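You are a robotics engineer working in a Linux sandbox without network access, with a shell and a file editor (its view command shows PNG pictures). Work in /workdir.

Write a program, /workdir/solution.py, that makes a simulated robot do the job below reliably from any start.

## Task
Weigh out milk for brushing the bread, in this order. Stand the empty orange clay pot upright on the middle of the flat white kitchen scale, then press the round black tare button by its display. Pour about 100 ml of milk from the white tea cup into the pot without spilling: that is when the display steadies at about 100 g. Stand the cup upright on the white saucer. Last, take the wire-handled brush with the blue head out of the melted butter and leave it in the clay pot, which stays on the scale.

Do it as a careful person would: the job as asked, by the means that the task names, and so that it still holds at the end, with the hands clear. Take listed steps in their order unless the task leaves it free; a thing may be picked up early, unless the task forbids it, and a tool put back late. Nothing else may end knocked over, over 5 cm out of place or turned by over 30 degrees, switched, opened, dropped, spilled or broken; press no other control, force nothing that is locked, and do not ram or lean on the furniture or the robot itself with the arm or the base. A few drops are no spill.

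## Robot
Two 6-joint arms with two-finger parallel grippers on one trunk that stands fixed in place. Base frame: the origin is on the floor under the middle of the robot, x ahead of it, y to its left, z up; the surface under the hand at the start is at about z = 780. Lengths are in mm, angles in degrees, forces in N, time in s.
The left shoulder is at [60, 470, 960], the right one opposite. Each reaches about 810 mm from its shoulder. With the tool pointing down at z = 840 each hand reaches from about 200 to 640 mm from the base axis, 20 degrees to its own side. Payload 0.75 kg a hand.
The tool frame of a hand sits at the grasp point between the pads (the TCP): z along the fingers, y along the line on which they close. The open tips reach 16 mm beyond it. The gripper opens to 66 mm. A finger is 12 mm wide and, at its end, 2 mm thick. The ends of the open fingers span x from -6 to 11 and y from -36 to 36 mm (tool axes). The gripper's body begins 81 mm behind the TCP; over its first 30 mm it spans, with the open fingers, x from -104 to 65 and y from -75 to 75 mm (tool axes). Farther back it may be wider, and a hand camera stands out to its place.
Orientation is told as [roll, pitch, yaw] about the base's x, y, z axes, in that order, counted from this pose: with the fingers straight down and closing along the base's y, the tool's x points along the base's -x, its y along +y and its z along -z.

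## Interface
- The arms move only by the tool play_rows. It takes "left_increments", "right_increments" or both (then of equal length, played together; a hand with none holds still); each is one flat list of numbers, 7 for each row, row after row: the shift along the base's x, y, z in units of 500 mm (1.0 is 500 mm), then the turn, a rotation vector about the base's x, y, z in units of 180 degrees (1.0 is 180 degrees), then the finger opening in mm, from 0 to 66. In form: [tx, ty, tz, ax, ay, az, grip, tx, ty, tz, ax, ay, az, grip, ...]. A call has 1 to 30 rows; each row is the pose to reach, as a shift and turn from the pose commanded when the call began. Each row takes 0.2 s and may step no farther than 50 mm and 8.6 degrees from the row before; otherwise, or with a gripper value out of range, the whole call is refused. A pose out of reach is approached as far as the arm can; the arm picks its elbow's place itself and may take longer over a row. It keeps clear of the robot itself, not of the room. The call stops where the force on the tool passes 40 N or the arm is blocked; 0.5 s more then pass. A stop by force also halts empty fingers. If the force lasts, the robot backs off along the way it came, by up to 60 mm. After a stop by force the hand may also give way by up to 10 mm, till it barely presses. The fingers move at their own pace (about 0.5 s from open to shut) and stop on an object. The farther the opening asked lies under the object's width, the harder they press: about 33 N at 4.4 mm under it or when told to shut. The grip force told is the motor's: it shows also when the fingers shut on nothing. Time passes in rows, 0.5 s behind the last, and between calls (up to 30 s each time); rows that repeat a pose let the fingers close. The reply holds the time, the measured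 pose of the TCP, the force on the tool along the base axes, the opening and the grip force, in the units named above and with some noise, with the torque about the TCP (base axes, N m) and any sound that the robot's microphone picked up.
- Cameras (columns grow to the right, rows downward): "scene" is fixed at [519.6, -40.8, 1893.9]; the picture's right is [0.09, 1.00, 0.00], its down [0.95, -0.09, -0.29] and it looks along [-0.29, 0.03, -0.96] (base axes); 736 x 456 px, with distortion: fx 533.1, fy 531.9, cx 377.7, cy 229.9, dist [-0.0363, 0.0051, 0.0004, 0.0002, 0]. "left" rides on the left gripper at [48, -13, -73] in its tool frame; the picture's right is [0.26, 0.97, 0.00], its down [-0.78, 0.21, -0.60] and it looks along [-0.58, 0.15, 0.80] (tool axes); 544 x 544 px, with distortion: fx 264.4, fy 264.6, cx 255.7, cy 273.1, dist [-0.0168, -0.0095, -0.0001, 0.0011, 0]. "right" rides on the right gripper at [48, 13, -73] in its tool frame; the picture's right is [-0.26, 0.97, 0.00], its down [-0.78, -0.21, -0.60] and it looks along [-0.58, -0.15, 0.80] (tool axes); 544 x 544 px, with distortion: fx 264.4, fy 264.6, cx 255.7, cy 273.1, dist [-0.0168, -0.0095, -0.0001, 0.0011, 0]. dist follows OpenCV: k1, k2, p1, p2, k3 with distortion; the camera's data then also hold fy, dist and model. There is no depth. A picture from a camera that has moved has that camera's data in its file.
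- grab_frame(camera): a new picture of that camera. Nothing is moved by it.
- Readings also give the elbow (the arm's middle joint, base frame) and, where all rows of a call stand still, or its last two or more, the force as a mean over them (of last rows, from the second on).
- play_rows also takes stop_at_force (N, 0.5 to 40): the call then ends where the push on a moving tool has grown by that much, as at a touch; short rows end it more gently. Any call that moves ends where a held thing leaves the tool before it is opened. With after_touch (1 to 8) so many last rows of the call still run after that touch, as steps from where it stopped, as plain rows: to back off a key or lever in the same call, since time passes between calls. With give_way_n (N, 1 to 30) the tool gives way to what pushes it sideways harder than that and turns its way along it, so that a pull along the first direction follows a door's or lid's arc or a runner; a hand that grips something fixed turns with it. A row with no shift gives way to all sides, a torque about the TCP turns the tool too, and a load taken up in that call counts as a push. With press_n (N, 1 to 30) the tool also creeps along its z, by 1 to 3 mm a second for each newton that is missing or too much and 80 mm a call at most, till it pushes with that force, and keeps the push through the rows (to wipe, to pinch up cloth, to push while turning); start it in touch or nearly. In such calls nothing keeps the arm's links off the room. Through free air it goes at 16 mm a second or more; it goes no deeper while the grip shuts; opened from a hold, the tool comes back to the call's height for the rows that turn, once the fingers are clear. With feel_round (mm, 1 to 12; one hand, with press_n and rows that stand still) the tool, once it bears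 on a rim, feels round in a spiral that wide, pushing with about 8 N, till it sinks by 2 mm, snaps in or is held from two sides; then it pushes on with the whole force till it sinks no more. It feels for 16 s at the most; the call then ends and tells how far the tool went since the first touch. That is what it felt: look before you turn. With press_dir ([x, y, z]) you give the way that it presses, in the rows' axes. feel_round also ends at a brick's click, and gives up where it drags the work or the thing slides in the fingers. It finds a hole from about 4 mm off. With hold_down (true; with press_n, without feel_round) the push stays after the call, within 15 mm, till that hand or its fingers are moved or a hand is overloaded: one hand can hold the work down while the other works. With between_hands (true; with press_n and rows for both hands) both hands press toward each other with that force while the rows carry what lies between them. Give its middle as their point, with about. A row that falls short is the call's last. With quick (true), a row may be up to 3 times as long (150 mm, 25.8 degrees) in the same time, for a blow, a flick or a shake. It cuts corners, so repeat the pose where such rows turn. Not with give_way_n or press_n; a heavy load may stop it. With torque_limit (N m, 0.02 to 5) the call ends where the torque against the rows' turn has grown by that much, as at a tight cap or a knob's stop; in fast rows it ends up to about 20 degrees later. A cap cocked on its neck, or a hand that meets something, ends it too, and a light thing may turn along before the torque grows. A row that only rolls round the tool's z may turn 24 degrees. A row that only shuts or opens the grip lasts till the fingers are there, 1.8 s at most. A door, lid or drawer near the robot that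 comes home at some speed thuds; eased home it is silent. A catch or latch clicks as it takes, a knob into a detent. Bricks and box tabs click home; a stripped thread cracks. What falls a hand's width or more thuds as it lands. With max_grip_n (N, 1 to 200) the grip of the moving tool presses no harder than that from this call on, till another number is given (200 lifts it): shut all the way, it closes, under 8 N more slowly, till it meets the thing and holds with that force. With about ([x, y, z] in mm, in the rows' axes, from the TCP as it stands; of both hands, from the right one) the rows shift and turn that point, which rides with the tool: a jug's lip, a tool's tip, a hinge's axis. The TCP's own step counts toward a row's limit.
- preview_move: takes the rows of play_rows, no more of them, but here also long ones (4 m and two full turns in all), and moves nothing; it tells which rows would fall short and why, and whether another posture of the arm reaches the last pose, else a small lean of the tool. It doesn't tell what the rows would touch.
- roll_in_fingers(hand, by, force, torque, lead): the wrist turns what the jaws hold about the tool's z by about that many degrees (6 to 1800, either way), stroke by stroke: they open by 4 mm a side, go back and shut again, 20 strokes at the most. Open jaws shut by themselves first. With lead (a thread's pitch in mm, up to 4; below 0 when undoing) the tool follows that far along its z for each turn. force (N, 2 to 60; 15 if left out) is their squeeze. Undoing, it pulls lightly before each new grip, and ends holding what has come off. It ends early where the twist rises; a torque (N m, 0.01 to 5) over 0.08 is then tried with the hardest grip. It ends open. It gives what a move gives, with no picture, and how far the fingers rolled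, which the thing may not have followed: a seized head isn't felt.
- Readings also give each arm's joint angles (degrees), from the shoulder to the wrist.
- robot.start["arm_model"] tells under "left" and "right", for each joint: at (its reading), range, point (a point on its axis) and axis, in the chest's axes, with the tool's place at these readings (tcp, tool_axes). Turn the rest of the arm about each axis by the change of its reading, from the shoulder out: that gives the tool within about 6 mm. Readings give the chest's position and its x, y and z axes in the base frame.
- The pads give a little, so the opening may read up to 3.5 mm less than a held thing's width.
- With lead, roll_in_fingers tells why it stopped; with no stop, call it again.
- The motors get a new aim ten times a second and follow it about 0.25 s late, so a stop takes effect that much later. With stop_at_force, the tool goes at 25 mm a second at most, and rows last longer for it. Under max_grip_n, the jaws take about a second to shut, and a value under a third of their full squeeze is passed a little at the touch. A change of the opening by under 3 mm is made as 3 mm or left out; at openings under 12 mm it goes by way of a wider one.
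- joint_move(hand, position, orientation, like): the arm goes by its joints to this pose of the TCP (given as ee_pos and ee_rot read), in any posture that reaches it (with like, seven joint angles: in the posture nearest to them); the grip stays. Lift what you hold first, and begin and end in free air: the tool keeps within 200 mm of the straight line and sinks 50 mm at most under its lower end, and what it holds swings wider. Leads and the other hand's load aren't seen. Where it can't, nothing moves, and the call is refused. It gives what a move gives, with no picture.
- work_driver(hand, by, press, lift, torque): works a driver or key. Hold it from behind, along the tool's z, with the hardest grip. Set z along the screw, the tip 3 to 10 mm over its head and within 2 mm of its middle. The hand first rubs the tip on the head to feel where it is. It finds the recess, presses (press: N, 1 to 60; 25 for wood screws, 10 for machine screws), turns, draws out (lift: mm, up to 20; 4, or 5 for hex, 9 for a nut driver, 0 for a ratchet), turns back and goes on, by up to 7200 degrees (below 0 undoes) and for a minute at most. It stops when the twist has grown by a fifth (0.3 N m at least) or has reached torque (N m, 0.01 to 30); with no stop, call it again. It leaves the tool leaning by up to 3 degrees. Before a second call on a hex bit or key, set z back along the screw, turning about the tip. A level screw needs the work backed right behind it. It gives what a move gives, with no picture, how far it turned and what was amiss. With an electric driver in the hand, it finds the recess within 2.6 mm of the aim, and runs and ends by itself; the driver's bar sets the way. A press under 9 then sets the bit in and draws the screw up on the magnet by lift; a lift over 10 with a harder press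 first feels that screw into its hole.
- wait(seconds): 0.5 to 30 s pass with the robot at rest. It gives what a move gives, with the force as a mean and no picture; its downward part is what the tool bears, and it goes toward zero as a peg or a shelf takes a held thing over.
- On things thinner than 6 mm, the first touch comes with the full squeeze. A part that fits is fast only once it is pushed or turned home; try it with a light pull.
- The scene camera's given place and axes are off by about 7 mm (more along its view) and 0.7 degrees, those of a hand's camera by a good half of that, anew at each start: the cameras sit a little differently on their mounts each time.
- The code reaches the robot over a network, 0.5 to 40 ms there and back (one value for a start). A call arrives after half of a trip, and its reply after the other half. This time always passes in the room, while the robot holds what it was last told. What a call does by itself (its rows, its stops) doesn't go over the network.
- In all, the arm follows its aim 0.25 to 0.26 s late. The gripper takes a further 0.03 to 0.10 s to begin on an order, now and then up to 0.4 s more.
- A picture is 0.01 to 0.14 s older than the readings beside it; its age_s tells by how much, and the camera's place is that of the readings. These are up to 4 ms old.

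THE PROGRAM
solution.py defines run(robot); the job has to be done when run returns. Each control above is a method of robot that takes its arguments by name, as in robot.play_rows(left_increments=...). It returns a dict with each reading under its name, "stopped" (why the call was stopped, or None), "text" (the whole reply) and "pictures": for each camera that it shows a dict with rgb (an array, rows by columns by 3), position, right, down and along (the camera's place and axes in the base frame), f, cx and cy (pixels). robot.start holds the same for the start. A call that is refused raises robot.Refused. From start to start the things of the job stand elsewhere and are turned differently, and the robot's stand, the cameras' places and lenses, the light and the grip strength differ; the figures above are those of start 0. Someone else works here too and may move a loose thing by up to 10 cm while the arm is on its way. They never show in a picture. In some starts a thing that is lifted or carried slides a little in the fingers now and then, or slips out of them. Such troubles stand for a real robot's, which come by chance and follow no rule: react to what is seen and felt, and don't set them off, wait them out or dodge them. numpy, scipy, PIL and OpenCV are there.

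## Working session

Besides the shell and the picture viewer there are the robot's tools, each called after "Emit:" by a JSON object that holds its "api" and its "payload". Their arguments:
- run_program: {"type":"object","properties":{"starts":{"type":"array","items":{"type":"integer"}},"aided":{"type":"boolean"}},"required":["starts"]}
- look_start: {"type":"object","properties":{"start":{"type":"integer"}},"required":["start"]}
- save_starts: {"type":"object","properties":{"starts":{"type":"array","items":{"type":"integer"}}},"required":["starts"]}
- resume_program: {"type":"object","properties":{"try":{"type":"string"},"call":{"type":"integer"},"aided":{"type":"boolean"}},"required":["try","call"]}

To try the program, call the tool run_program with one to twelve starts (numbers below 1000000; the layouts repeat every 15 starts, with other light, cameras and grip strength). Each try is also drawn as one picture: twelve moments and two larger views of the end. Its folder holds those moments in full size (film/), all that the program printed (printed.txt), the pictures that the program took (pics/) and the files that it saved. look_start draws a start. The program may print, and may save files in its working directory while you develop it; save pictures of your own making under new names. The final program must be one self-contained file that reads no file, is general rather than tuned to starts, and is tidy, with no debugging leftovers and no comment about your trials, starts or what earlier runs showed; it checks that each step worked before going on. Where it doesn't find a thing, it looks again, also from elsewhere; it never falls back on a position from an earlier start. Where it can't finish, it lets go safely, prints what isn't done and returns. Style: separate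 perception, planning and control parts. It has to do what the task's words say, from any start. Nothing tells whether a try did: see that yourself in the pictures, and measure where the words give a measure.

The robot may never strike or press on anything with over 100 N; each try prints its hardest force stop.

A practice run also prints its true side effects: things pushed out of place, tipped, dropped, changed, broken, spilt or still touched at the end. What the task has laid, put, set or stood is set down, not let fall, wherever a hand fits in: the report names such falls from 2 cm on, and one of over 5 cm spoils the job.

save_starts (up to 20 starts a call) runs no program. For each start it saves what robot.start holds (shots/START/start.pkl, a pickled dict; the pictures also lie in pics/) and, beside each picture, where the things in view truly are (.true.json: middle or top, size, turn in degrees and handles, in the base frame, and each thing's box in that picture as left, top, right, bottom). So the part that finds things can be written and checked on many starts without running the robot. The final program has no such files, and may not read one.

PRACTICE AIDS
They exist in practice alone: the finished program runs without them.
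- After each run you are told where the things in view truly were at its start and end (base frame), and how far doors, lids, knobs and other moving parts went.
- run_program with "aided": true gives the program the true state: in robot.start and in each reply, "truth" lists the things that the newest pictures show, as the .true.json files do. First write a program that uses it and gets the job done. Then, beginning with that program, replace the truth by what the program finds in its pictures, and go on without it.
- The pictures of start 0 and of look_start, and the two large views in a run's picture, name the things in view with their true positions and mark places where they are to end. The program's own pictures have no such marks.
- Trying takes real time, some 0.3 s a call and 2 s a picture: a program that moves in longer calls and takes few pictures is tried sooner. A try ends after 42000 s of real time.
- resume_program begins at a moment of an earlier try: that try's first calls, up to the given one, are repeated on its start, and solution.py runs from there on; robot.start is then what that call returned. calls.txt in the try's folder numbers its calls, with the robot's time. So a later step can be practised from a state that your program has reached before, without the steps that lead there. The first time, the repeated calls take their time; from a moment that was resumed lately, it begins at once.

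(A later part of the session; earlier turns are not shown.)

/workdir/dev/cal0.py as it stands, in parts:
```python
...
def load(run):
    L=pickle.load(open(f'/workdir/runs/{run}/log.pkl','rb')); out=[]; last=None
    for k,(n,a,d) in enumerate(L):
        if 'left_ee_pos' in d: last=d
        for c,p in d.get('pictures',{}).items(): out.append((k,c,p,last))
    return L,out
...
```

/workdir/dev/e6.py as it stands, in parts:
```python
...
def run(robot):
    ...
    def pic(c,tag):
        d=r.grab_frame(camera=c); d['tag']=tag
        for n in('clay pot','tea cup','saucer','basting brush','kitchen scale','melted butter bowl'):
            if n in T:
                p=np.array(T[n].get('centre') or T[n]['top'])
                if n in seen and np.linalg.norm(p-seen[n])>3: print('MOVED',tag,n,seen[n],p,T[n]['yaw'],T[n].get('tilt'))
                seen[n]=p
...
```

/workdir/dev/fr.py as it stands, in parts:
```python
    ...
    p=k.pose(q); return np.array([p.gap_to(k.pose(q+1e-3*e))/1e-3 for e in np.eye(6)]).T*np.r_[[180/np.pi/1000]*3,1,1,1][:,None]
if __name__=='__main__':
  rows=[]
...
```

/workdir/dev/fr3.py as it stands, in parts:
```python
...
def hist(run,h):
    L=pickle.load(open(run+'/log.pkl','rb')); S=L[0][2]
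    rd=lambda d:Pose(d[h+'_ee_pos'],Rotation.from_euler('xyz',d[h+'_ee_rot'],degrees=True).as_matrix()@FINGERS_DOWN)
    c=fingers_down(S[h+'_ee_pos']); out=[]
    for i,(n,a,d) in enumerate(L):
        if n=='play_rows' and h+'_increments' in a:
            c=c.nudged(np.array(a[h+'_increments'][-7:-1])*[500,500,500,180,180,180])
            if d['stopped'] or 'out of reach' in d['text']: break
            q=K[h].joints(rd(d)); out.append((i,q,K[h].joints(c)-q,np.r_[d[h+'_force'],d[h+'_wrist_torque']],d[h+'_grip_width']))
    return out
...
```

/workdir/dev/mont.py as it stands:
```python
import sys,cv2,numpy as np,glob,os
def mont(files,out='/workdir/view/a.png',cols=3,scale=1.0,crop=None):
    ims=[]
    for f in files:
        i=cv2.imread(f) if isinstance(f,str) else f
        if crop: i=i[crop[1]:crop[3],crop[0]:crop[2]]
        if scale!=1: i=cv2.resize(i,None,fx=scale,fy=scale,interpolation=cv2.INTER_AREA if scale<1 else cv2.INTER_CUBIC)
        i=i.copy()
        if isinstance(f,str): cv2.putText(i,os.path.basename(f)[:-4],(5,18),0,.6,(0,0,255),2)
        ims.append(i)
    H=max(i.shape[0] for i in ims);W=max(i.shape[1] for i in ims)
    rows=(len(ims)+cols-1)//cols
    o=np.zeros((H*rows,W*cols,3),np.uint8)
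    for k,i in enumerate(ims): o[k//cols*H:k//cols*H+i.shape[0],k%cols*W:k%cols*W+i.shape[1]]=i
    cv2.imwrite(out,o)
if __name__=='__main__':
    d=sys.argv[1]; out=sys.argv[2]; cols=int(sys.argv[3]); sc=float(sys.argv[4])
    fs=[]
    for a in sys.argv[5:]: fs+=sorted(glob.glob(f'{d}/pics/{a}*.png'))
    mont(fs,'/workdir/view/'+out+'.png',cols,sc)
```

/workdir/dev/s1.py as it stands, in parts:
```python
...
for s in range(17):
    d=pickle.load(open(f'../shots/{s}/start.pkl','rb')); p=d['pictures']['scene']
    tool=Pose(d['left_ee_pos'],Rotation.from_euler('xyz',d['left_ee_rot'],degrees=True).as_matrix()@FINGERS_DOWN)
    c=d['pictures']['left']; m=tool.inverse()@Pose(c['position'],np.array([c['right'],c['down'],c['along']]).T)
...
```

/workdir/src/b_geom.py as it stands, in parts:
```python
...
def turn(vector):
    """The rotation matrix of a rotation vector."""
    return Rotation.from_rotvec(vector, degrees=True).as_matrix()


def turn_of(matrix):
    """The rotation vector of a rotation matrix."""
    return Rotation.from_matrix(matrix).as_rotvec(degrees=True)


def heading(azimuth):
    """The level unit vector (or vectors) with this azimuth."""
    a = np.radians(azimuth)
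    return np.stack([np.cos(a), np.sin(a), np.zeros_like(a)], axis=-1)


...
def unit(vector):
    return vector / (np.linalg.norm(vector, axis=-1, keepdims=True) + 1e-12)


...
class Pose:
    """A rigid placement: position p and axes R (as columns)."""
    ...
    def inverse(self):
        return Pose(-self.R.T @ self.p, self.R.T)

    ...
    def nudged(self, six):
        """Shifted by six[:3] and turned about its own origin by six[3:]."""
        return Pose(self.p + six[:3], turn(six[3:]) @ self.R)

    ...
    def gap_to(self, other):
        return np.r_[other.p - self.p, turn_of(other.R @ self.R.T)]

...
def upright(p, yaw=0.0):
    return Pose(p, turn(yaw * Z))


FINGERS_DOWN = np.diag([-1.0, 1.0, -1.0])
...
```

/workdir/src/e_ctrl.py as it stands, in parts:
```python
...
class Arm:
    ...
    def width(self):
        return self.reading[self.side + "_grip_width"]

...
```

```bash
cd /workdir && cat > src/c_perc.py <<'E'


# =============================================================================
# Perception
# =============================================================================

# Each cue maps a picture to a value that is high on one kind of surface.
CUES = {
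    "white": lambda r, g, b: np.minimum(np.minimum(r, g), b),
    "dark": lambda r, g, b: 1.0 - r,
    "orange": lambda r, g, b: 1.5 * (r - b),
    "blue": lambda r, g, b: b - r,
}


class View:
    """A picture with its lens, its place, and the part that the fingers leave free."""

    def __init__(self, picture):
        self.rgb = cv2.GaussianBlur(picture["rgb"].astype(np.float32) / 255.0, (0, 0), 0.7)
        self.focal = np.array([picture["f"], picture["fy"]])
        self.centre = np.array([picture["cx"], picture["cy"]])
        self.distortion = picture["dist"]
        axes = np.array([picture["right"], picture["down"], picture["along"]]).T
        self.pose = Pose(picture["position"], Rotation.from_matrix(axes).as_matrix())
        self.free = np.pad(np.ones(np.array(self.rgb.shape[:2]) - 4, np.uint8), 2)
        self.cues = {}

    def pixels(self, points):
        local = self.pose.inverse()(points)
        x, y = np.moveaxis(np.clip(local[..., :2] / np.maximum(local[..., 2:], 1e-3), -1.8, 1.8), -1, 0)
        k1, k2, p1, p2, k3 = self.distortion
        rr = np.minimum(x * x + y * y, 2.8)
        gain = 1 + rr * (k1 + rr * (k2 + rr * k3))
        bent = [x * gain + 2 * p1 * x * y + p2 * (rr + 2 * x * x),
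                y * gain + 2 * p2 * x * y + p1 * (rr + 2 * y * y)]
        return np.stack(bent, axis=-1) * self.focal + self.centre

    def sample(self, cue, pixels):
        """The cue's value at the pixels, and whether each of them can be seen."""
        if cue not in self.cues:
            self.cues[cue] = CUES[cue](*np.moveaxis(self.rgb, -1, 0))
        at = [pixels[..., 1], pixels[..., 0]]
        return (ndimage.map_coordinates(self.cues[cue], at, order=1, mode="nearest"),
                ndimage.map_coordinates(self.free, at, order=0) > 0)

    def hide_wedge(self, apex, first, last):
        """Hides the part of the picture between two directions from a pixel."""
        wedge = np.vstack([apex, apex + 1000 * heading(np.linspace(first, last, 4))[:, :2]])
        corners = [wedge.round().astype(np.int32)]
        cv2.fillPoly(self.free, corners, 0)
        cv2.polylines(self.free, corners, True, 0, 16)


@dataclass
class Edge:
    """Points of an outline in a thing's xy plane, with the directions in which a cue falls."""
    cue: str
    points: np.ndarray
    outward: np.ndarray


def circle(cue, radius, count, centre=(0.0, 0.0, 0.0), sign=1.0):
    rays = heading(np.arange(count) * 360.0 / count)
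    return Edge(cue, centre + radius * rays, sign * rays)


def chain(cue, corners, step, z=0.0):
    """The edge along a row of corners; the cue is high on its left."""
    corners = np.c_[np.array(corners, float), np.full(len(corners), z)]
    points, outward = [], []
    for a, b in zip(corners, corners[1:]):
        count = max(int(np.linalg.norm(b - a) / step), 1)
        points += [a + (b - a) * (k + 0.5) / count for k in range(count)]
        outward += [np.cross(unit(b - a), Z)] * count
    return Edge(cue, np.array(points), np.array(outward))


def rectangle(cue, centre, half, cut, step):
    """The edge of a rectangle, without the last `cut` mm at each corner."""
    (x, y, z), (a, b) = centre, half
    sides = [[(a, cut - b), (a, b - cut)], [(a - cut, b), (cut - a, b)],
             [(-a, b - cut), (-a, cut - b)], [(cut - a, -b), (a - cut, -b)]]
    edges = [chain(cue, np.array(side) + (x, y), step, z) for side in sides]
    return Edge(cue, np.vstack([e.points for e in edges]), np.vstack([e.outward for e in edges]))


@dataclass
class Thing:
    """What a thing looks like, about an origin that is `height` above the surface under it."""
    name: str
    height: float
    edges: list
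    colour: tuple           # a cue, its least value, and points of the thing that have it
    grain: float            # the step of the coarse search
    yaws: tuple = (0.0,)


POT_RADIUS, CUP_RADIUS = 60.3, 43.2
PAN = np.array([0.0, 18.0, 0.0])
BUTTON = np.array([55.0, -86.0, 2.5])
DISPLAY = np.array([2.0, -86.0, 0.5])

POT = Thing("pot", 62.0, [circle("orange", POT_RADIUS, 60)],
            ("orange", 0.4, circle("", 52.0, 10).points), 4.0)
CUP = Thing("cup", 84.5, [circle("white", CUP_RADIUS, 60)],
            ("white", 0.35, circle("", 33.0, 10).points), 3.0)
SAUCER = Thing("saucer", 12.0, [circle("white", 70.3, 60)],
               ("white", 0.45, np.vstack([circle("", r, 7).points for r in (25.0, 58.0)])), 4.0)
SCALE = Thing("scale", 17.5,
              [rectangle("white", (0, 0, 0), (85.0, 110.0), 20.0, 9.0),
               rectangle("dark", DISPLAY, (28.0, 11.0), 2.0, 8.0), circle("dark", 8.5, 10, BUTTON)],
              ("white", 0.4, rectangle("", (0, 0, 0), (73.0, 100.0), 8.0, 45.0).points), 6.0,
              tuple(range(0, 360, 6)))


def likeness(view, thing, places, axes):
    """For each place, how much the picture looks like the thing there, up to 1."""
    total = seen = 0.0
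    for edge in thing.edges:
        sides = np.stack([edge.points + s * thing.grain * edge.outward for s in (-0.8, 0.8)]) @ axes.T
        value, free = view.sample(edge.cue, view.pixels(places[:, None, None] + sides))
        free = free.all(axis=1)
        total = total + (np.tanh((value[:, 0] - value[:, 1]) / 0.12) * free).sum(axis=1)
        seen = seen + free.sum(axis=1)
    return total / (0.7 * seen + 0.3 * sum(len(edge.points) for edge in thing.edges))


def has_colour(view, thing, places, axes):
    cue, least, points = thing.colour
    value, free = view.sample(cue, view.pixels(places[:, None] + points @ axes.T))
    return (((value > least) & free).sum(axis=1) >= 0.75 * free.sum(axis=1)) & (free.mean(axis=1) > 0.2)


def likely_poses(view, thing, places, turns, count=3):
    """The best few matches of the thing that differ from one another."""
    found = []
    for axes in turns:
        near = places[has_colour(view, thing, places, axes)]
        scores = likeness(view, thing, near, axes)
        found += [(scores[k], Pose(near[k], axes)) for k in np.argsort(-scores)[:40]]
    best = []
    for _, pose in sorted(found, key=lambda item: -item[0]):
        if len(best) < count and all(np.abs(pose.gap_to(other)).max() > 3 * thing.grain for other in best):
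            best.append(pose)
    return best


def trace(view, edge, pose, reach):
    """Looks across the edge, up to `reach` mm away, for where the picture has it."""
    pixels = view.pixels(pose(edge.points))
    along = unit(view.pixels(pose(edge.points + np.cross(Z, edge.outward))) - pixels)
    out = view.pixels(pose(edge.points + edge.outward)) - pixels
    across = out - along * (out * along).sum(axis=1, keepdims=True)
    span = np.maximum(reach * np.linalg.norm(across, axis=1), 2.0)[:, None]
    across, shares = unit(across), np.linspace(-1.0, 1.0, 33)
    probes = pixels[:, None] + (span * shares)[..., None] * across[:, None]
    inner, free = view.sample(edge.cue, probes - across[:, None])
    outer, _ = view.sample(edge.cue, probes + across[:, None])
    fall = inner - outer
    peaks = np.pad((fall[:, 1:-1] >= fall[:, :-2]) & (fall[:, 1:-1] > fall[:, 2:]), ((0, 0), (1, 1)))
    merit = peaks * (fall > 0.035) * np.sqrt(np.abs(fall)) * np.exp(-shares ** 2)
    best, rows = merit.argmax(axis=1), np.arange(len(pixels))
    seen = free[:, 16]
    return probes[rows, best], across, seen, seen & free[rows, best] & (merit[rows, best] > 0)


@dataclass
class Sighting:
    pose: Pose
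    match: float            # the share of the visible outline that the picture confirms
    visible: float          # the share of the outline that is in view

    @property
    def trusted(self):
        return self.match > 0.6 and self.match * self.visible > 0.2


def fit(view, thing, guess, doubt):
    """Fits the outline to the picture; doubt is how far each shift and turn may be off."""
    points = np.vstack([edge.points for edge in thing.edges])
    stiffness, change = np.diag(1.0 / np.array(doubt) ** 2), np.zeros(6)
    for reach in np.array([2.0, 1.4, 1.0, 0.6, 0.4]) * thing.grain:
        traces = [trace(view, edge, guess.nudged(change), reach) for edge in thing.edges]
        hits, across, seen, found = (np.concatenate(part) for part in zip(*traces))

        def miss(six):
            return ((view.pixels(guess.nudged(six)(points)) - hits) * across).sum(axis=1)

        for _ in range(3):
            misses = miss(change)
            slope = np.array([miss(change + 0.01 * step) - misses for step in np.eye(6)]).T / 0.01
            spread = max(1.5 * np.median(np.abs(misses[found])), 0.4) if found.any() else 1.0
            weighted = slope.T * (found / (spread ** 2 + misses ** 2))
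            change -= np.linalg.solve(weighted @ slope + stiffness, weighted @ misses + stiffness @ change)
    confirmed = found & (np.abs(miss(change)) < 1.3)
    return Sighting(guess.nudged(change), confirmed.sum() / max(seen.sum(), 1), seen.mean())


def best_fit(view, thing, places, turns, doubt):
    """The best trusted sighting of the thing at one of the places, or None."""
    fits = [fit(view, thing, pose, doubt) for pose in likely_poses(view, thing, places, turns)]
    fits = [sighting for sighting in fits if sighting.trusted]
    return max(fits, key=lambda s: s.match * (0.5 + s.visible), default=None)


def grid(centre, half, step):
    axes = [np.arange(-(h // s), h // s + 1) * s for h, s in zip(half, np.broadcast_to(step, 3))]
    return centre + np.stack(np.meshgrid(*axes), axis=-1).reshape(-1, 3)
E
cat > dev/lib.py <<'E'
import pickle,glob,time,sys,os
for f in('a_head','b_geom','c_perc'): exec(open(f'/workdir/src/{f}.py').read())
from mont import mont
np.set_printoptions(suppress=True,precision=1,linewidth=200,formatter={'float':lambda v:'%5.1f'%v})
SIDE={'left':1,'right':-1}
def toolpose(d,h): return Pose(d[h+'_ee_pos'],Rotation.from_euler('xyz',d[h+'_ee_rot'],degrees=True).as_matrix()@FINGERS_DOWN)
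def shots(run):
    L=pickle.load(open(run+'/log.pkl','rb')); T={}; out=[]
    for i,(n,a,d) in enumerate(L):
        if 'left_ee_pos' in d: last=d
        for t in d.get('truth',[]) or []:
            if not(t['name']=='saucer' and 'top' not in t): T[t['name']]=t
        if n=='grab_frame':
            c=a['camera']; out.append(dict(i=i,cam=c,tag=d.get('tag'),pic=d['pictures'][c],T=dict(T),last=last))
    return out
def SURVEY(): return sorted([r for r in glob.glob('/workdir/runs/01[01]_*') if r[-10:]!='010_start4'],key=lambda r:int(r.split('start')[-1]))
def truepos(T,n):
    if n=='pot': c=T['clay pot']['centre']; return np.r_[c[:2],c[2]+30]
    if n=='cup': return np.r_[T['tea cup']['centre'][:2],864.5]-17.7*heading(T['tea cup']['yaw'])
    if n=='saucer': return np.r_[T['saucer']['top'][:2],792]
    if n=='scale': return np.r_[T['kitchen scale']['centre'][:2],797.5]
def handview(s,B=np.eye(3),shift=np.zeros(3)):
    v=View(s['pic']); h=s['cam']; t=toolpose(s['last'],h); g=SIDE[h]; w=s['last'][h+'_grip_width']
    tips=v.pixels(t([[6,-g*(w/2),16],[6,g*(w/2),16]])-t.R@shift)
    for p,(a,b) in zip(tips,((183,105),(20,95))): v.hide_wedge(p,90+g*(a-90),90+g*(b-90))
    v.pose=Pose(t.p+B@(v.pose.p-t.p+t.R@shift),B@v.pose.R); v.tool=Pose(t.p,B@t.R)
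    return v
def draw(v,items,label='',mask=True):
    im=(v.rgb[...,::-1]*255).astype(np.uint8).copy()
    if mask: im[v.free==0,2]=np.minimum(im[v.free==0,2].astype(int)+60,255)
    for th,pose in items:
        for e in th.edges:
            for u in v.pixels(pose(e.points)): cv2.circle(im,tuple((u*8).round().astype(int).tolist()),10,(0,255,0),-1,cv2.LINE_AA,3)
    cv2.putText(im,label,(5,im.shape[0]-10),0,.8,(0,255,255),2); return im
E
cat > dev/p1.py <<'E'
from lib import *
E={}
for s in range(20):
    d=pickle.load(open(f'../shots/{s}/start.pkl','rb'))
for run in SURVEY():
    S=shots(run); s=S[0]; v=View(s['pic']); line=run[-7:]
    for th in(SCALE,POT,CUP,SAUCER):
        t=time.time(); P=grid(np.array([400,0,780+th.height]),(220,640,0),th.grain)
        r=best_fit(v,th,P,[turn(y*Z) for y in th.yaws],(30,30,5,.3,.3,10))
        line+=' | %s '%th.name+('None' if r is None else '%s y%.1f m%.2f'%(r.pose.p-truepos(s['T'],th.name),r.pose.yaw,r.match))+' %.1fs'%(time.time()-t)
    print(line,flush=True)
E
cd dev && python3 p1.py
```

```text
_start1 | scale [  2.0  -9.9  -2.4] y-0.6 m0.97 6.6s | pot [  6.6  -9.7   1.1] y-4.0 m1.00 0.1s | cup [ -0.0 -10.3  -0.0] y-0.4 m0.97 0.9s | saucer [ -1.7  -9.6  -0.4] y0.1 m1.00 0.3s
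_start2 | scale [  6.5   8.5 -12.4] y0.1 m0.95 6.7s | pot [ 10.2   9.1  -0.1] y-1.4 m0.88 0.1s | cup [  8.9  13.5  -0.1] y2.6 m0.98 0.9s | saucer [  9.1  14.6  -0.2] y-4.1 m1.00 0.3s
_start3 | scale [ 12.1  10.4  -9.2] y-0.1 m0.96 5.0s | pot [ 15.6  10.0  -0.1] y-1.5 m0.93 0.1s | cup [ 12.6  13.2   1.5] y-25.8 m1.00 0.7s | saucer [ 12.3  13.6  -0.5] y-7.5 m1.00 0.2s
_start4 | scale [-11.2  -1.5  -6.1] y-0.3 m0.99 2.6s | pot [ -8.3  -6.6  -0.9] y-0.4 m0.87 0.1s | cup [ -9.6  -0.6  -0.2] y4.7 m1.00 0.5s | saucer [-12.7  -0.5  -0.1] y1.0 m1.00 0.2s
_start5 | scale [ -5.5 -25.7   8.8] y-0.2 m0.98 3.6s | pot [ -3.7 -24.2   0.1] y-0.6 m0.98 0.1s | cup [ -3.2 -27.7  -0.1] y2.9 m0.95 0.5s | saucer [ -5.5 -32.2   0.1] y0.8 m1.00 0.2s
_start6 | scale [-14.3   4.4   8.5] y0.8 m0.95 3.6s | pot [-19.9   5.8  -0.1] y-1.6 m0.88 0.1s | cup [-13.5   2.1   0.2] y-3.2 m0.90 0.6s | saucer [-11.9   4.7   1.8] y-1.3 m1.00 0.2s
_start7 | scale [ -2.4   6.4   3.3] y0.5 m1.00 3.3s | pot [ -5.1   5.7   0.1] y-0.0 m0.72 0.1s | cup [  0.4   5.8  -0.1] y2.6 m0.98 0.5s | saucer [  2.2   5.7  -0.9] y0.1 m1.00 0.2s
_start8 | scale [ -2.8  -8.6   6.7] y-0.2 m1.00 3.5s | pot [ -1.5  -8.3   0.5] y-2.4 m0.72 0.1s | cup [ -1.9  -7.8  -0.0] y0.3 m0.98 0.6s | saucer [ -2.9 -11.7  -0.2] y2.0 m1.00 0.2s
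_start9 | scale [ -2.4  -4.3  -9.7] y0.6 m0.97 5.0s | pot [  0.2  -5.6  -0.6] y0.1 m0.92 0.1s | cup [ 22.9   8.6  -0.1] y2.4 m0.77 0.8s | saucer [  2.5  -2.1  -0.2] y2.1 m1.00 0.3s
start10 | scale [ 11.6 -11.2  -6.9] y0.0 m0.93 5.1s | pot [ 15.1 -13.8  -0.2] y1.7 m0.95 0.1s | cup [ 13.4 -10.8   2.0] y-25.5 m1.00 0.7s | saucer [ 12.1 -11.8  -0.2] y-0.1 m1.00 0.3s
start11 | scale [  2.4 -16.0  -1.7] y-0.1 m0.98 3.8s | pot [  3.6 -21.3   1.4] y0.2 m0.83 0.1s | cup [  2.4 -14.6  -0.2] y-2.9 m1.00 0.6s | saucer [  1.7 -16.3   1.2] y-0.0 m1.00 0.2s
start12 | scale [-11.1 -13.4  -6.4] y0.1 m0.90 7.0s | pot [ -9.1 -19.6  -0.0] y-0.0 m0.87 0.1s | cup [ -9.9 -13.5  -0.2] y-3.5 m1.00 0.8s | saucer [ -9.0 -13.7  -0.4] y1.5 m1.00 0.3s
start13 | scale [  2.2  -6.8 -14.3] y0.6 m0.96 2.9s | pot [  4.1 -12.6  -0.2] y1.4 m0.88 0.1s | cup [  7.4  -7.3   1.5] y-22.8 m1.00 0.4s | saucer [  9.6  -4.3  -0.1] y-2.7 m1.00 0.2s
start14 | scale [  7.0  -1.4  15.2] y-0.0 m0.83 3.2s | pot [  5.9   0.5  -0.1] y-3.4 m0.85 0.1s | cup [  5.5  -3.0  -0.1] y2.2 m1.00 0.6s | saucer [  6.8  -7.6   1.4] y-19.9 m1.00 0.2s
```

```bash
cd /workdir/dev && cat > p2.py <<'E'
from lib import *
ims=[];CAL={}
for run in SURVEY():
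    S=shots(run); line=run[-7:]; B={}
    for s in S:
        h=s['cam']; tag=s['tag']
        if tag=='scale':
            v=handview(s); t=time.time()
            r=best_fit(v,SCALE,grid(truepos(s['T'],'scale'),(60,60,24),(6,6,12)),[turn(y*Z) for y in(-6,-2,2,6)],(40,40,30,5,5,8))
            B[h]=r.pose.R.T; v=handview(s,B[h]); p=v.tool.p+B[h]@(r.pose.p-v.tool.p)
            line+='\n  %s bias %s scale %s m%.2f'%(h[0],turn_of(B[h]),p-truepos(s['T'],'scale'),r.match); CAL[run,h]=(B[h],p-truepos(s['T'],'scale'))
            ims.append(draw(v,[(SCALE,upright(p))],run[-7:]))
        for th,tags in((POT,('pot','pothover')),(CUP,('cup','cuphover')),(SAUCER,('saucer',)),(SCALE,('watch','button'))):
            if tag in tags:
                v=handview(s,B[h]); tp=truepos(s['T'],th.name); t=time.time()
                if th is SCALE: r=best_fit(v,th,grid(tp+CAL[run,h][1],(24,24,12),(4,4,6)),[np.eye(3)],(20,20,15,2,2,2))
                else: r=best_fit(v,th,grid(tp+CAL[run,h][1]*Z,(130,130,10),(th.grain,th.grain,10)),[np.eye(3)],(30,30,12,.7,.7,.01))
                line+=' | %s '%tag+('None' if r is None else '%s m%.2f v%.1f'%(r.pose.p-tp,r.match,r.visible))+(' %s'%turn_of(r.pose.R) if th is SCALE and r else '')
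                if r is None or r.match<.8: ims.append(draw(v,[(th,r.pose)] if r else [],run[-7:]+tag))
    print(line,flush=True)
pickle.dump(CAL,open('cal.pkl','wb'))
mont(ims[:24],cols=6,scale=.6)
E
time python3 p2.py
```

```text
_start1
  l bias [ -1.8   1.9   1.1] scale [  3.2   0.0  -7.3] m0.97 | pot [  3.4   2.8  -6.9] m1.00 v1.0 | pothover [  4.5   1.7  -6.5] m1.00 v0.8 | watch [  5.9  -3.1   3.1] m0.88 v0.9 [ -0.4  -1.8  -0.2]
  r bias [  0.6   0.2  -2.2] scale [  1.4  -6.0   2.1] m0.93 | button [  0.2  -4.0   6.3] m0.78 v0.5 [ -1.0   2.1  -0.5] | cup [ -1.2  -4.8   9.3] m1.00 v1.0 | cuphover [ -2.5   1.5   6.3] m0.96 v0.9 | saucer [ -2.4  -3.0   3.5] m1.00 v1.0
_start2
  l bias [  1.5  -2.4  -2.4] scale [ -3.0   6.1  -5.3] m0.98 | pot [ -3.4   4.7  -5.5] m1.00 v1.0 | pothover [ -1.1  -1.3  -5.5] m0.88 v0.7 | watch [  0.4   3.4  -4.2] m0.88 v0.9 [ -0.2  -1.9   0.7]
  r bias [  2.9  -1.8  -4.0] scale [  5.9 -14.3  -3.1] m0.92 | button [  1.9 -10.6   3.0] m0.86 v0.5 [  0.0   2.6  -0.4] | cup [ -2.4  -7.8   4.1] m1.00 v1.0 | cuphover [  5.2  -3.1   2.5] m1.00 v0.8 | saucer [ -8.1   2.2  -1.4] m1.00 v1.0
_start3
  l bias [ -1.9   2.7   4.4] scale [  4.6   1.1  -4.2] m0.98 | pot [  1.9   3.1  -5.9] m1.00 v1.0 | pothover [  0.1   0.9  -5.4] m1.00 v0.8 | watch [ -2.0   0.6   4.2] m0.88 v0.9 [  0.6  -0.3   0.7]
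  r bias [  3.3   2.4   5.8] scale [  5.7   1.4 -13.4] m0.90 | button [  3.0  -2.8 -12.1] m0.83 v0.6 [ -1.2   1.8   0.9] | cup [  5.1  -5.7  -5.5] m1.00 v1.0 | cuphover [  0.2  -1.4  -7.3] m0.96 v0.9 | saucer [-11.7 -10.4  -9.2] m1.00 v1.0
_start4
  l bias [  1.0   0.9  -1.3] scale [ -3.6   1.9  -0.7] m0.94 | pot [ -2.4   3.3  -1.0] m1.00 v1.0 | pothover [ -3.4  -2.5  -1.4] m0.94 v0.5 | watch [ -9.2  -8.6  -1.9] m0.86 v0.9 [ -0.9  -0.0  -1.1]
  r bias [ -1.9  -0.1  -2.7] scale [ -5.6   0.4   0.5] m0.90 | button [ -3.0   1.6   0.0] m0.69 v0.4 [ -0.3   0.4  -1.0] | cup [ -7.9   2.6   6.2] m1.00 v1.0 | cuphover [-11.1   1.8   1.3] m0.98 v0.8 | saucer [  3.2   2.8   0.3] m1.00 v1.0
_start5
  l bias [ -0.4   1.5   0.5] scale [ -1.7   4.1  -6.2] m0.97 | pot [ -2.1   4.2  -4.6] m1.00 v1.0 | pothover [ -3.0  -0.6  -5.0] m1.00 v0.7 | watch [ -3.9  -1.8  -4.6] m0.84 v0.9 [  0.5  -1.0   0.0]
  r bias [ -0.9  -1.4   2.9] scale [  0.7  -0.8  -1.2] m0.91 | button [  2.8  -0.6   1.6] m0.77 v0.5 [ -1.0   1.8  -0.9] | cup [  2.2   0.3   4.9] m0.98 v1.0 | cuphover [ -1.2  -1.5   2.9] m1.00 v0.9 | saucer [  4.0   2.4  -0.6] m1.00 v1.0
_start6
  l bias [  2.6  -0.9   2.6] scale [ -6.5  -0.9   7.0] m0.97 | pot [ -6.4  -5.6   4.4] m1.00 v1.0 | pothover [ -2.3  -5.6   5.0] m0.87 v0.4 | watch [-10.7   2.1   1.2] m0.88 v0.9 [  2.5   1.0   0.2]
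  r bias [ -0.1   1.1  -2.6] scale [ -4.8  -1.8  -2.1] m0.92 | button [ -4.9  -1.6  -2.3] m0.81 v0.5 [  0.4  -0.6   0.5] | cup [ -4.0  -1.0   5.7] m1.00 v1.0 | cuphover [ 74.6 -85.7  -0.4] m1.00 v0.8 | saucer [ -5.1  -4.4   0.8] m1.00 v1.0
_start7
  l bias [  0.1  -0.7   0.1] scale [  1.9  -1.8  -9.5] m0.98 | pot [  0.3  -1.7 -11.0] m1.00 v1.0 | pothover [  3.3   1.7 -10.0] m0.88 v0.8 | watch [  6.7   3.2  -7.7] m0.89 v0.9 [  0.6  -0.9   0.0]
  r bias [  0.6   0.1   2.0] scale [ -0.4   2.1  -5.1] m0.96 | button [  0.0   3.0  -1.5] m0.80 v0.5 [ -1.1   2.5  -0.2] | cup [  1.5   1.2   1.0] m1.00 v1.0 | cuphover [  5.3   1.2  -0.4] m1.00 v0.8 | saucer [  0.5   2.1  -3.8] m1.00 v1.0
_start8
  l bias [  2.1  -3.8   3.2] scale [  3.5   0.2  -5.9] m0.98 | pot [  0.6  -9.1  -9.7] m1.00 v1.0 | pothover [  5.6   3.3  -8.0] m0.95 v0.7 | watch [  7.0  26.1  -8.6] m0.80 v0.9 [  4.1   0.3   2.5]
  r bias [  0.4   3.0  -2.4] scale [  2.0   5.0   0.3] m0.89 | button [  0.7   4.3   2.0] m0.73 v0.5 [ -1.2   2.1  -0.2] | cup [  0.4   1.5   5.1] m1.00 v1.0 | cuphover [  0.2   6.3   1.2] m0.91 v0.9 | saucer [ -4.8 -10.3   0.7] m1.00 v1.0
_start9
  l bias [  0.3   0.8   2.8] scale [  2.9  -0.7  -5.7] m0.98 | pot [  0.3   1.0  -8.5] m1.00 v1.0 | pothover [ -1.1   1.5  -8.4] m1.00 v0.7 | watch [ -1.5   3.1  -6.7] m0.84 v0.9 [  1.4   0.5   0.0]
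  r bias [  1.0   1.8   2.2] scale [  0.3   5.8  -1.2] m0.95 | button [  0.4   4.1   0.4] m0.76 v0.5 [ -1.9   2.3   0.1] | cup [  2.8   1.6   5.0] m1.00 v1.0 | cuphover [  4.8   3.6   4.5] m0.92 v0.8 | saucer [ -1.9  -4.0   1.0] m1.00 v1.0
start10
  l bias [ -0.3   0.8   1.9] scale [  3.4   0.2   1.2] m0.97 | pot [  3.5   1.2  -0.3] m1.00 v1.0 | pothover [  0.9   2.3  -0.1] m1.00 v0.7 | watch [ -5.1   0.3   2.3] m0.84 v0.9 [  0.4  -0.1   0.0]
  r bias [  2.5   2.9  -1.8] scale [  4.0   5.5  -9.3] m0.91 | button [  2.5   3.7  -6.3] m0.81 v0.5 [ -1.6   2.9   0.5] | cup [  2.2   0.7  -2.3] m1.00 v1.0 | cuphover [-39.9 -116.2   3.7] m1.00 v1.0 | saucer [ -3.1  -4.2  -6.7] m1.00 v1.0
start11
  l bias [  1.1   0.5  -0.7] scale [ -0.8  -3.9  -0.3] m0.98 | pot [  2.4   0.5  -2.3] m1.00 v1.0 | pothover [  3.1  -0.7  -3.1] m0.87 v0.8 | watch [ -2.2  -4.9   2.0] m0.86 v0.9 [ -0.3  -1.1  -0.4]
  r bias [ -2.4  -1.2   0.1] scale [ -9.0   0.6  -1.8] m0.88 | button [ -4.7   2.0   1.8] m0.79 v0.4 [ -0.5   1.9  -1.6] | cup [ -5.8   4.5   6.1] m1.00 v1.0 | cuphover [ -7.1   5.9   1.2] m0.94 v0.8 | saucer [  5.6   7.5   1.2] m1.00 v1.0
start12
  l bias [  1.2   1.7  -1.3] scale [  4.6  -6.2  -5.6] m0.97 | pot [  8.3   0.6  -8.3] m1.00 v1.0 | pothover [  1.4   1.7  -7.5] m0.87 v0.8 | watch [ -2.9  -8.0  -0.7] m0.85 v0.9 [ -1.5  -0.8  -1.6]
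  r bias [  0.3   1.0  -6.1] scale [  3.0  -3.7  -3.6] m0.96 | button [  2.6  -1.6  -1.3] m0.83 v0.5 [ -1.2   2.1  -0.5] | cup [  0.6  -3.3   3.5] m1.00 v1.0 | cuphover [ -3.2   2.3   0.6] m0.94 v0.9 | saucer [ -5.1  -5.0  -1.5] m1.00 v1.0
start13
  l bias [  2.3  -2.9   0.5] scale [ -0.8   3.7  -5.5] m0.93 | pot [  0.5  -2.8  -6.8] m1.00 v1.0 | pothover [  0.0  -1.4  -5.1] m0.90 v0.7 | watch [ -2.4  15.0  -6.6] m0.88 v0.9 [  1.9  -0.6   1.5]
  r bias [ -0.2  -3.1   2.4] scale [  1.9  -2.3   1.5] m0.92 | button [  3.0  -0.3   4.8] m0.79 v0.5 [ -0.3   2.0  -0.7] | cup [  1.9  -1.7   6.6] m1.00 v1.0 | cuphover [-43.2 -139.8   5.8] m1.00 v1.0 | saucer [  4.5   8.1   1.0] m1.00 v1.0
start14
  l bias [ -1.0   2.2  -0.5] scale [ -1.0  -2.7  -1.7] m0.97 | pot [  0.6   1.6  -2.6] m1.00 v1.0 | pothover [  3.5  -4.7 -44.6] m0.92 v0.4 | watch [ -1.1 -16.7   3.7] m0.86 v0.9 [ -1.9  -1.3  -2.0]
  r bias [  1.5   2.1  -0.9] scale [ -1.7   2.3   2.6] m0.93 | button [ -2.0   2.4   5.8] m0.80 v0.5 [ -1.2   2.3  -0.1] | cup [ -2.1   2.0   8.7] m1.00 v1.0 | cuphover [ -2.2  -2.1   6.2] m0.96 v0.9 | saucer [ -3.9  -3.2   5.2] m0.98 v1.0
real	0m15.044s
user	0m13.754s
sys	0m0.624s
```

```bash
cd /workdir/dev && cat > p3.py <<'E'
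from lib import *
CAL=pickle.load(open('cal.pkl','rb'))
def rect(v,pose,x0,x1,y0,y1,res):
    xs=np.arange(x0,x1,1/res); ys=np.arange(y1,y0,-1/res); G=np.stack(np.meshgrid(xs,ys),-1); u=v.pixels(pose(np.dstack([G,0*G[...,:1]]))).astype(np.float32)
    return cv2.remap(v.rgb,u[...,0],u[...,1],cv2.INTER_CUBIC)
if __name__=='__main__':
  acc={}
  for run in SURVEY():
    for s in shots(run):
        h=s['cam']; tag=s['tag']
        if tag in('scale','watch','button','cup'):
            B,off=CAL[run,h]; v=handview(s,B); tp=truepos(s['T'],'scale')
            r=best_fit(v,SCALE,grid(tp+off,(24,24,12),(4,4,6)),[np.eye(3)],(20,20,15,3,3,3))
            if r: acc.setdefault(h+tag,[]).append(rect(v,r.pose,-100,100,-125,125,2))
  ims=[]
  for k,a in acc.items():
    im=(np.clip(np.median(a,0),0,1)*255).astype(np.uint8)[...,::-1].copy()
    for e in SCALE.edges:
        for p in e.points: cv2.circle(im,(int((p[0]+100)*2),int((125-p[1])*2)),1,(0,0,255),-1)
    cv2.putText(im,k,(5,20),0,.7,(0,255,255),2); ims.append(im)
  mont(ims,cols=5)
E
python3 p3.py
```

```text
(no output)
```

View /workdir/view/a.png

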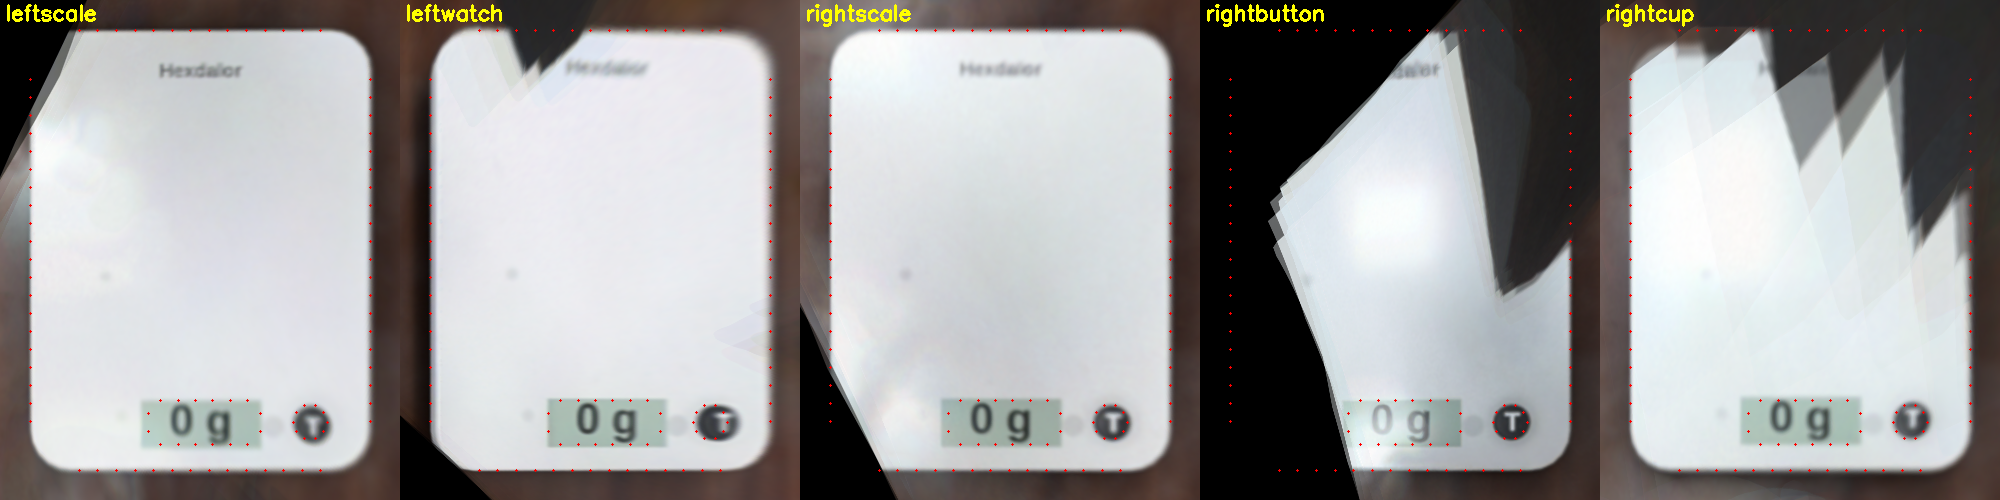

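```bash
cd /workdir/dev && cat > p4.py <<'E'
from p3 import *
from scipy.optimize import least_squares
def mk(g):
    return Thing("scale",17.5,[rectangle("white",(0,0,0),(85.,g[9]),20.,9.),rectangle("dark",g[:3],g[3:5],2.,8.),circle("dark",g[8],10,g[5:8])],SCALE.colour,6.)
g=np.array([0.,-86,.5,30,11.5,55,-86,3,8.8,110]); D=[]
for run in SURVEY()[::2]:
    for s in shots(run):
        h=s['cam']; tag=s['tag']
        if tag in('scale','watch','button','cup'):
            B,off=CAL[run,h]; v=handview(s,B); tp=truepos(s['T'],'scale')
            r=best_fit(v,mk(g),grid(tp+off,(24,24,12),(4,4,6)),[np.eye(3)],(20,20,15,3,3,3))
            if r: D.append([v,r.pose,tag,h])
for it in range(3):
    th=mk(g); H=np.zeros((10,10)); b=np.zeros(10); st={}
    for d in D:
        v=d[0]; r=fit(v,th,d[1],(20,20,15,5,5,5)); d[1]=P=r.pose; st.setdefault(d[3]+d[2],[]).append(np.r_[turn_of(P.R),r.match*10])
        hits,ac,seen,found=(np.concatenate(p) for p in zip(*[trace(v,e,P,2.) for e in th.edges]))
        def f(x): return ((v.pixels(P.nudged(x[:6])(np.vstack([e.points for e in mk(g+x[6:]).edges])))-hits)*ac).sum(1)
        try: r0=f(np.zeros(16)); J=np.array([f(1e-4*e)-r0 for e in np.eye(16)]).T/1e-4
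        except ValueError: raise
        w=found/(.25+r0**2); A=(J.T*w)@J+np.diag([.01]*6+[0]*10); c=(J.T*w)@r0; K=A[6:,:6]@np.linalg.inv(A[:6,:6]); H+=A[6:,6:]-K@A[:6,6:]; b+=c[6:]-K@c[:6]
    g=g-np.linalg.solve(H+np.eye(10),b); print(np.array2string(g,formatter={'float':lambda v:'%.2f'%v}),{k:np.mean(a,0) for k,a in st.items()})
E
sed -i 's/g=np.array(\[0.,-86,.5,30,11.5,55,-86,3,8.8,110\])/g=np.array([0.,-86,.5,29.9,11.5,55,-86,3,8.8,110.1])/' p4.py; python3 p4.py
cat > p5.py <<'E'
from p3 import *
ims=[];fi=[]
for run in SURVEY():
    S=shots(run)
    for s in S:
        if s['tag'] in('brush','brushhover') and len(ims)<8:
            B,off=CAL[run,'left']; v=handview(s,B); b=s['T']['basting brush']
            P=upright(np.array(b['centre'])+off,b['yaw'])@Pose(R=turn(-b['tilt']*Y))
            im=(np.clip(rect(v,P,-85,85,-35,35,4),0,1)*255).astype(np.uint8)[...,::-1].copy()
            for x in range(-80,81,10):
                for y in(-30,-20,0,20,30): cv2.circle(im,(int((x+85)*4),int((35-y)*4)),2 if x%50==0 else 1,(0,0,255),-1)
            ims.append(im)
    for h in('left','right'):
        m=np.mean([s['pic']['rgb'] for s in S if s['cam']==h],0)[150:290,110:400,::-1]; fi.append(np.clip(m*2,0,255).astype(np.uint8))
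mont(ims,cols=2); mont(fi[:24],'../view/b.png',cols=6)
E
python3 p5.py
```

```text
[-0.04 -86.03 1.62 29.88 11.80 54.84 -85.96 2.87 8.91 110.01] {'leftscale': array([  0.2,   0.1,   0.0,   9.8]), 'leftwatch': array([  0.6,  -0.7,   0.2,   8.7]), 'rightscale': array([  0.1,  -0.1,   0.0,   9.9]), 'rightbutton': array([ -0.6,   1.0,  -0.4,   8.8]), 'rightcup': array([  0.3,   0.3,   0.1,   9.7])}
[-0.06 -86.03 1.99 29.85 11.88 54.79 -85.96 2.78 8.94 109.98] {'leftscale': array([  0.1,   0.1,   0.0,   9.8]), 'leftwatch': array([  0.6,  -0.8,   0.3,   9.6]), 'rightscale': array([  0.1,  -0.0,   0.0,  10.0]), 'rightbutton': array([ -0.2,   0.6,  -0.2,   9.6]), 'rightcup': array([  0.1,   0.1,   0.0,   9.8])}
[-0.05 -86.03 2.11 29.84 11.89 54.81 -85.97 2.72 8.96 109.99] {'leftscale': array([  0.1,   0.0,  -0.0,   9.7]), 'leftwatch': array([  0.7,  -0.9,   0.3,   9.7]), 'rightscale': array([  0.2,   0.0,   0.0,  10.0]), 'rightbutton': array([ -0.1,   0.5,  -0.1,   9.6]), 'rightcup': array([  0.0,  -0.0,   0.0,   9.8])}
```

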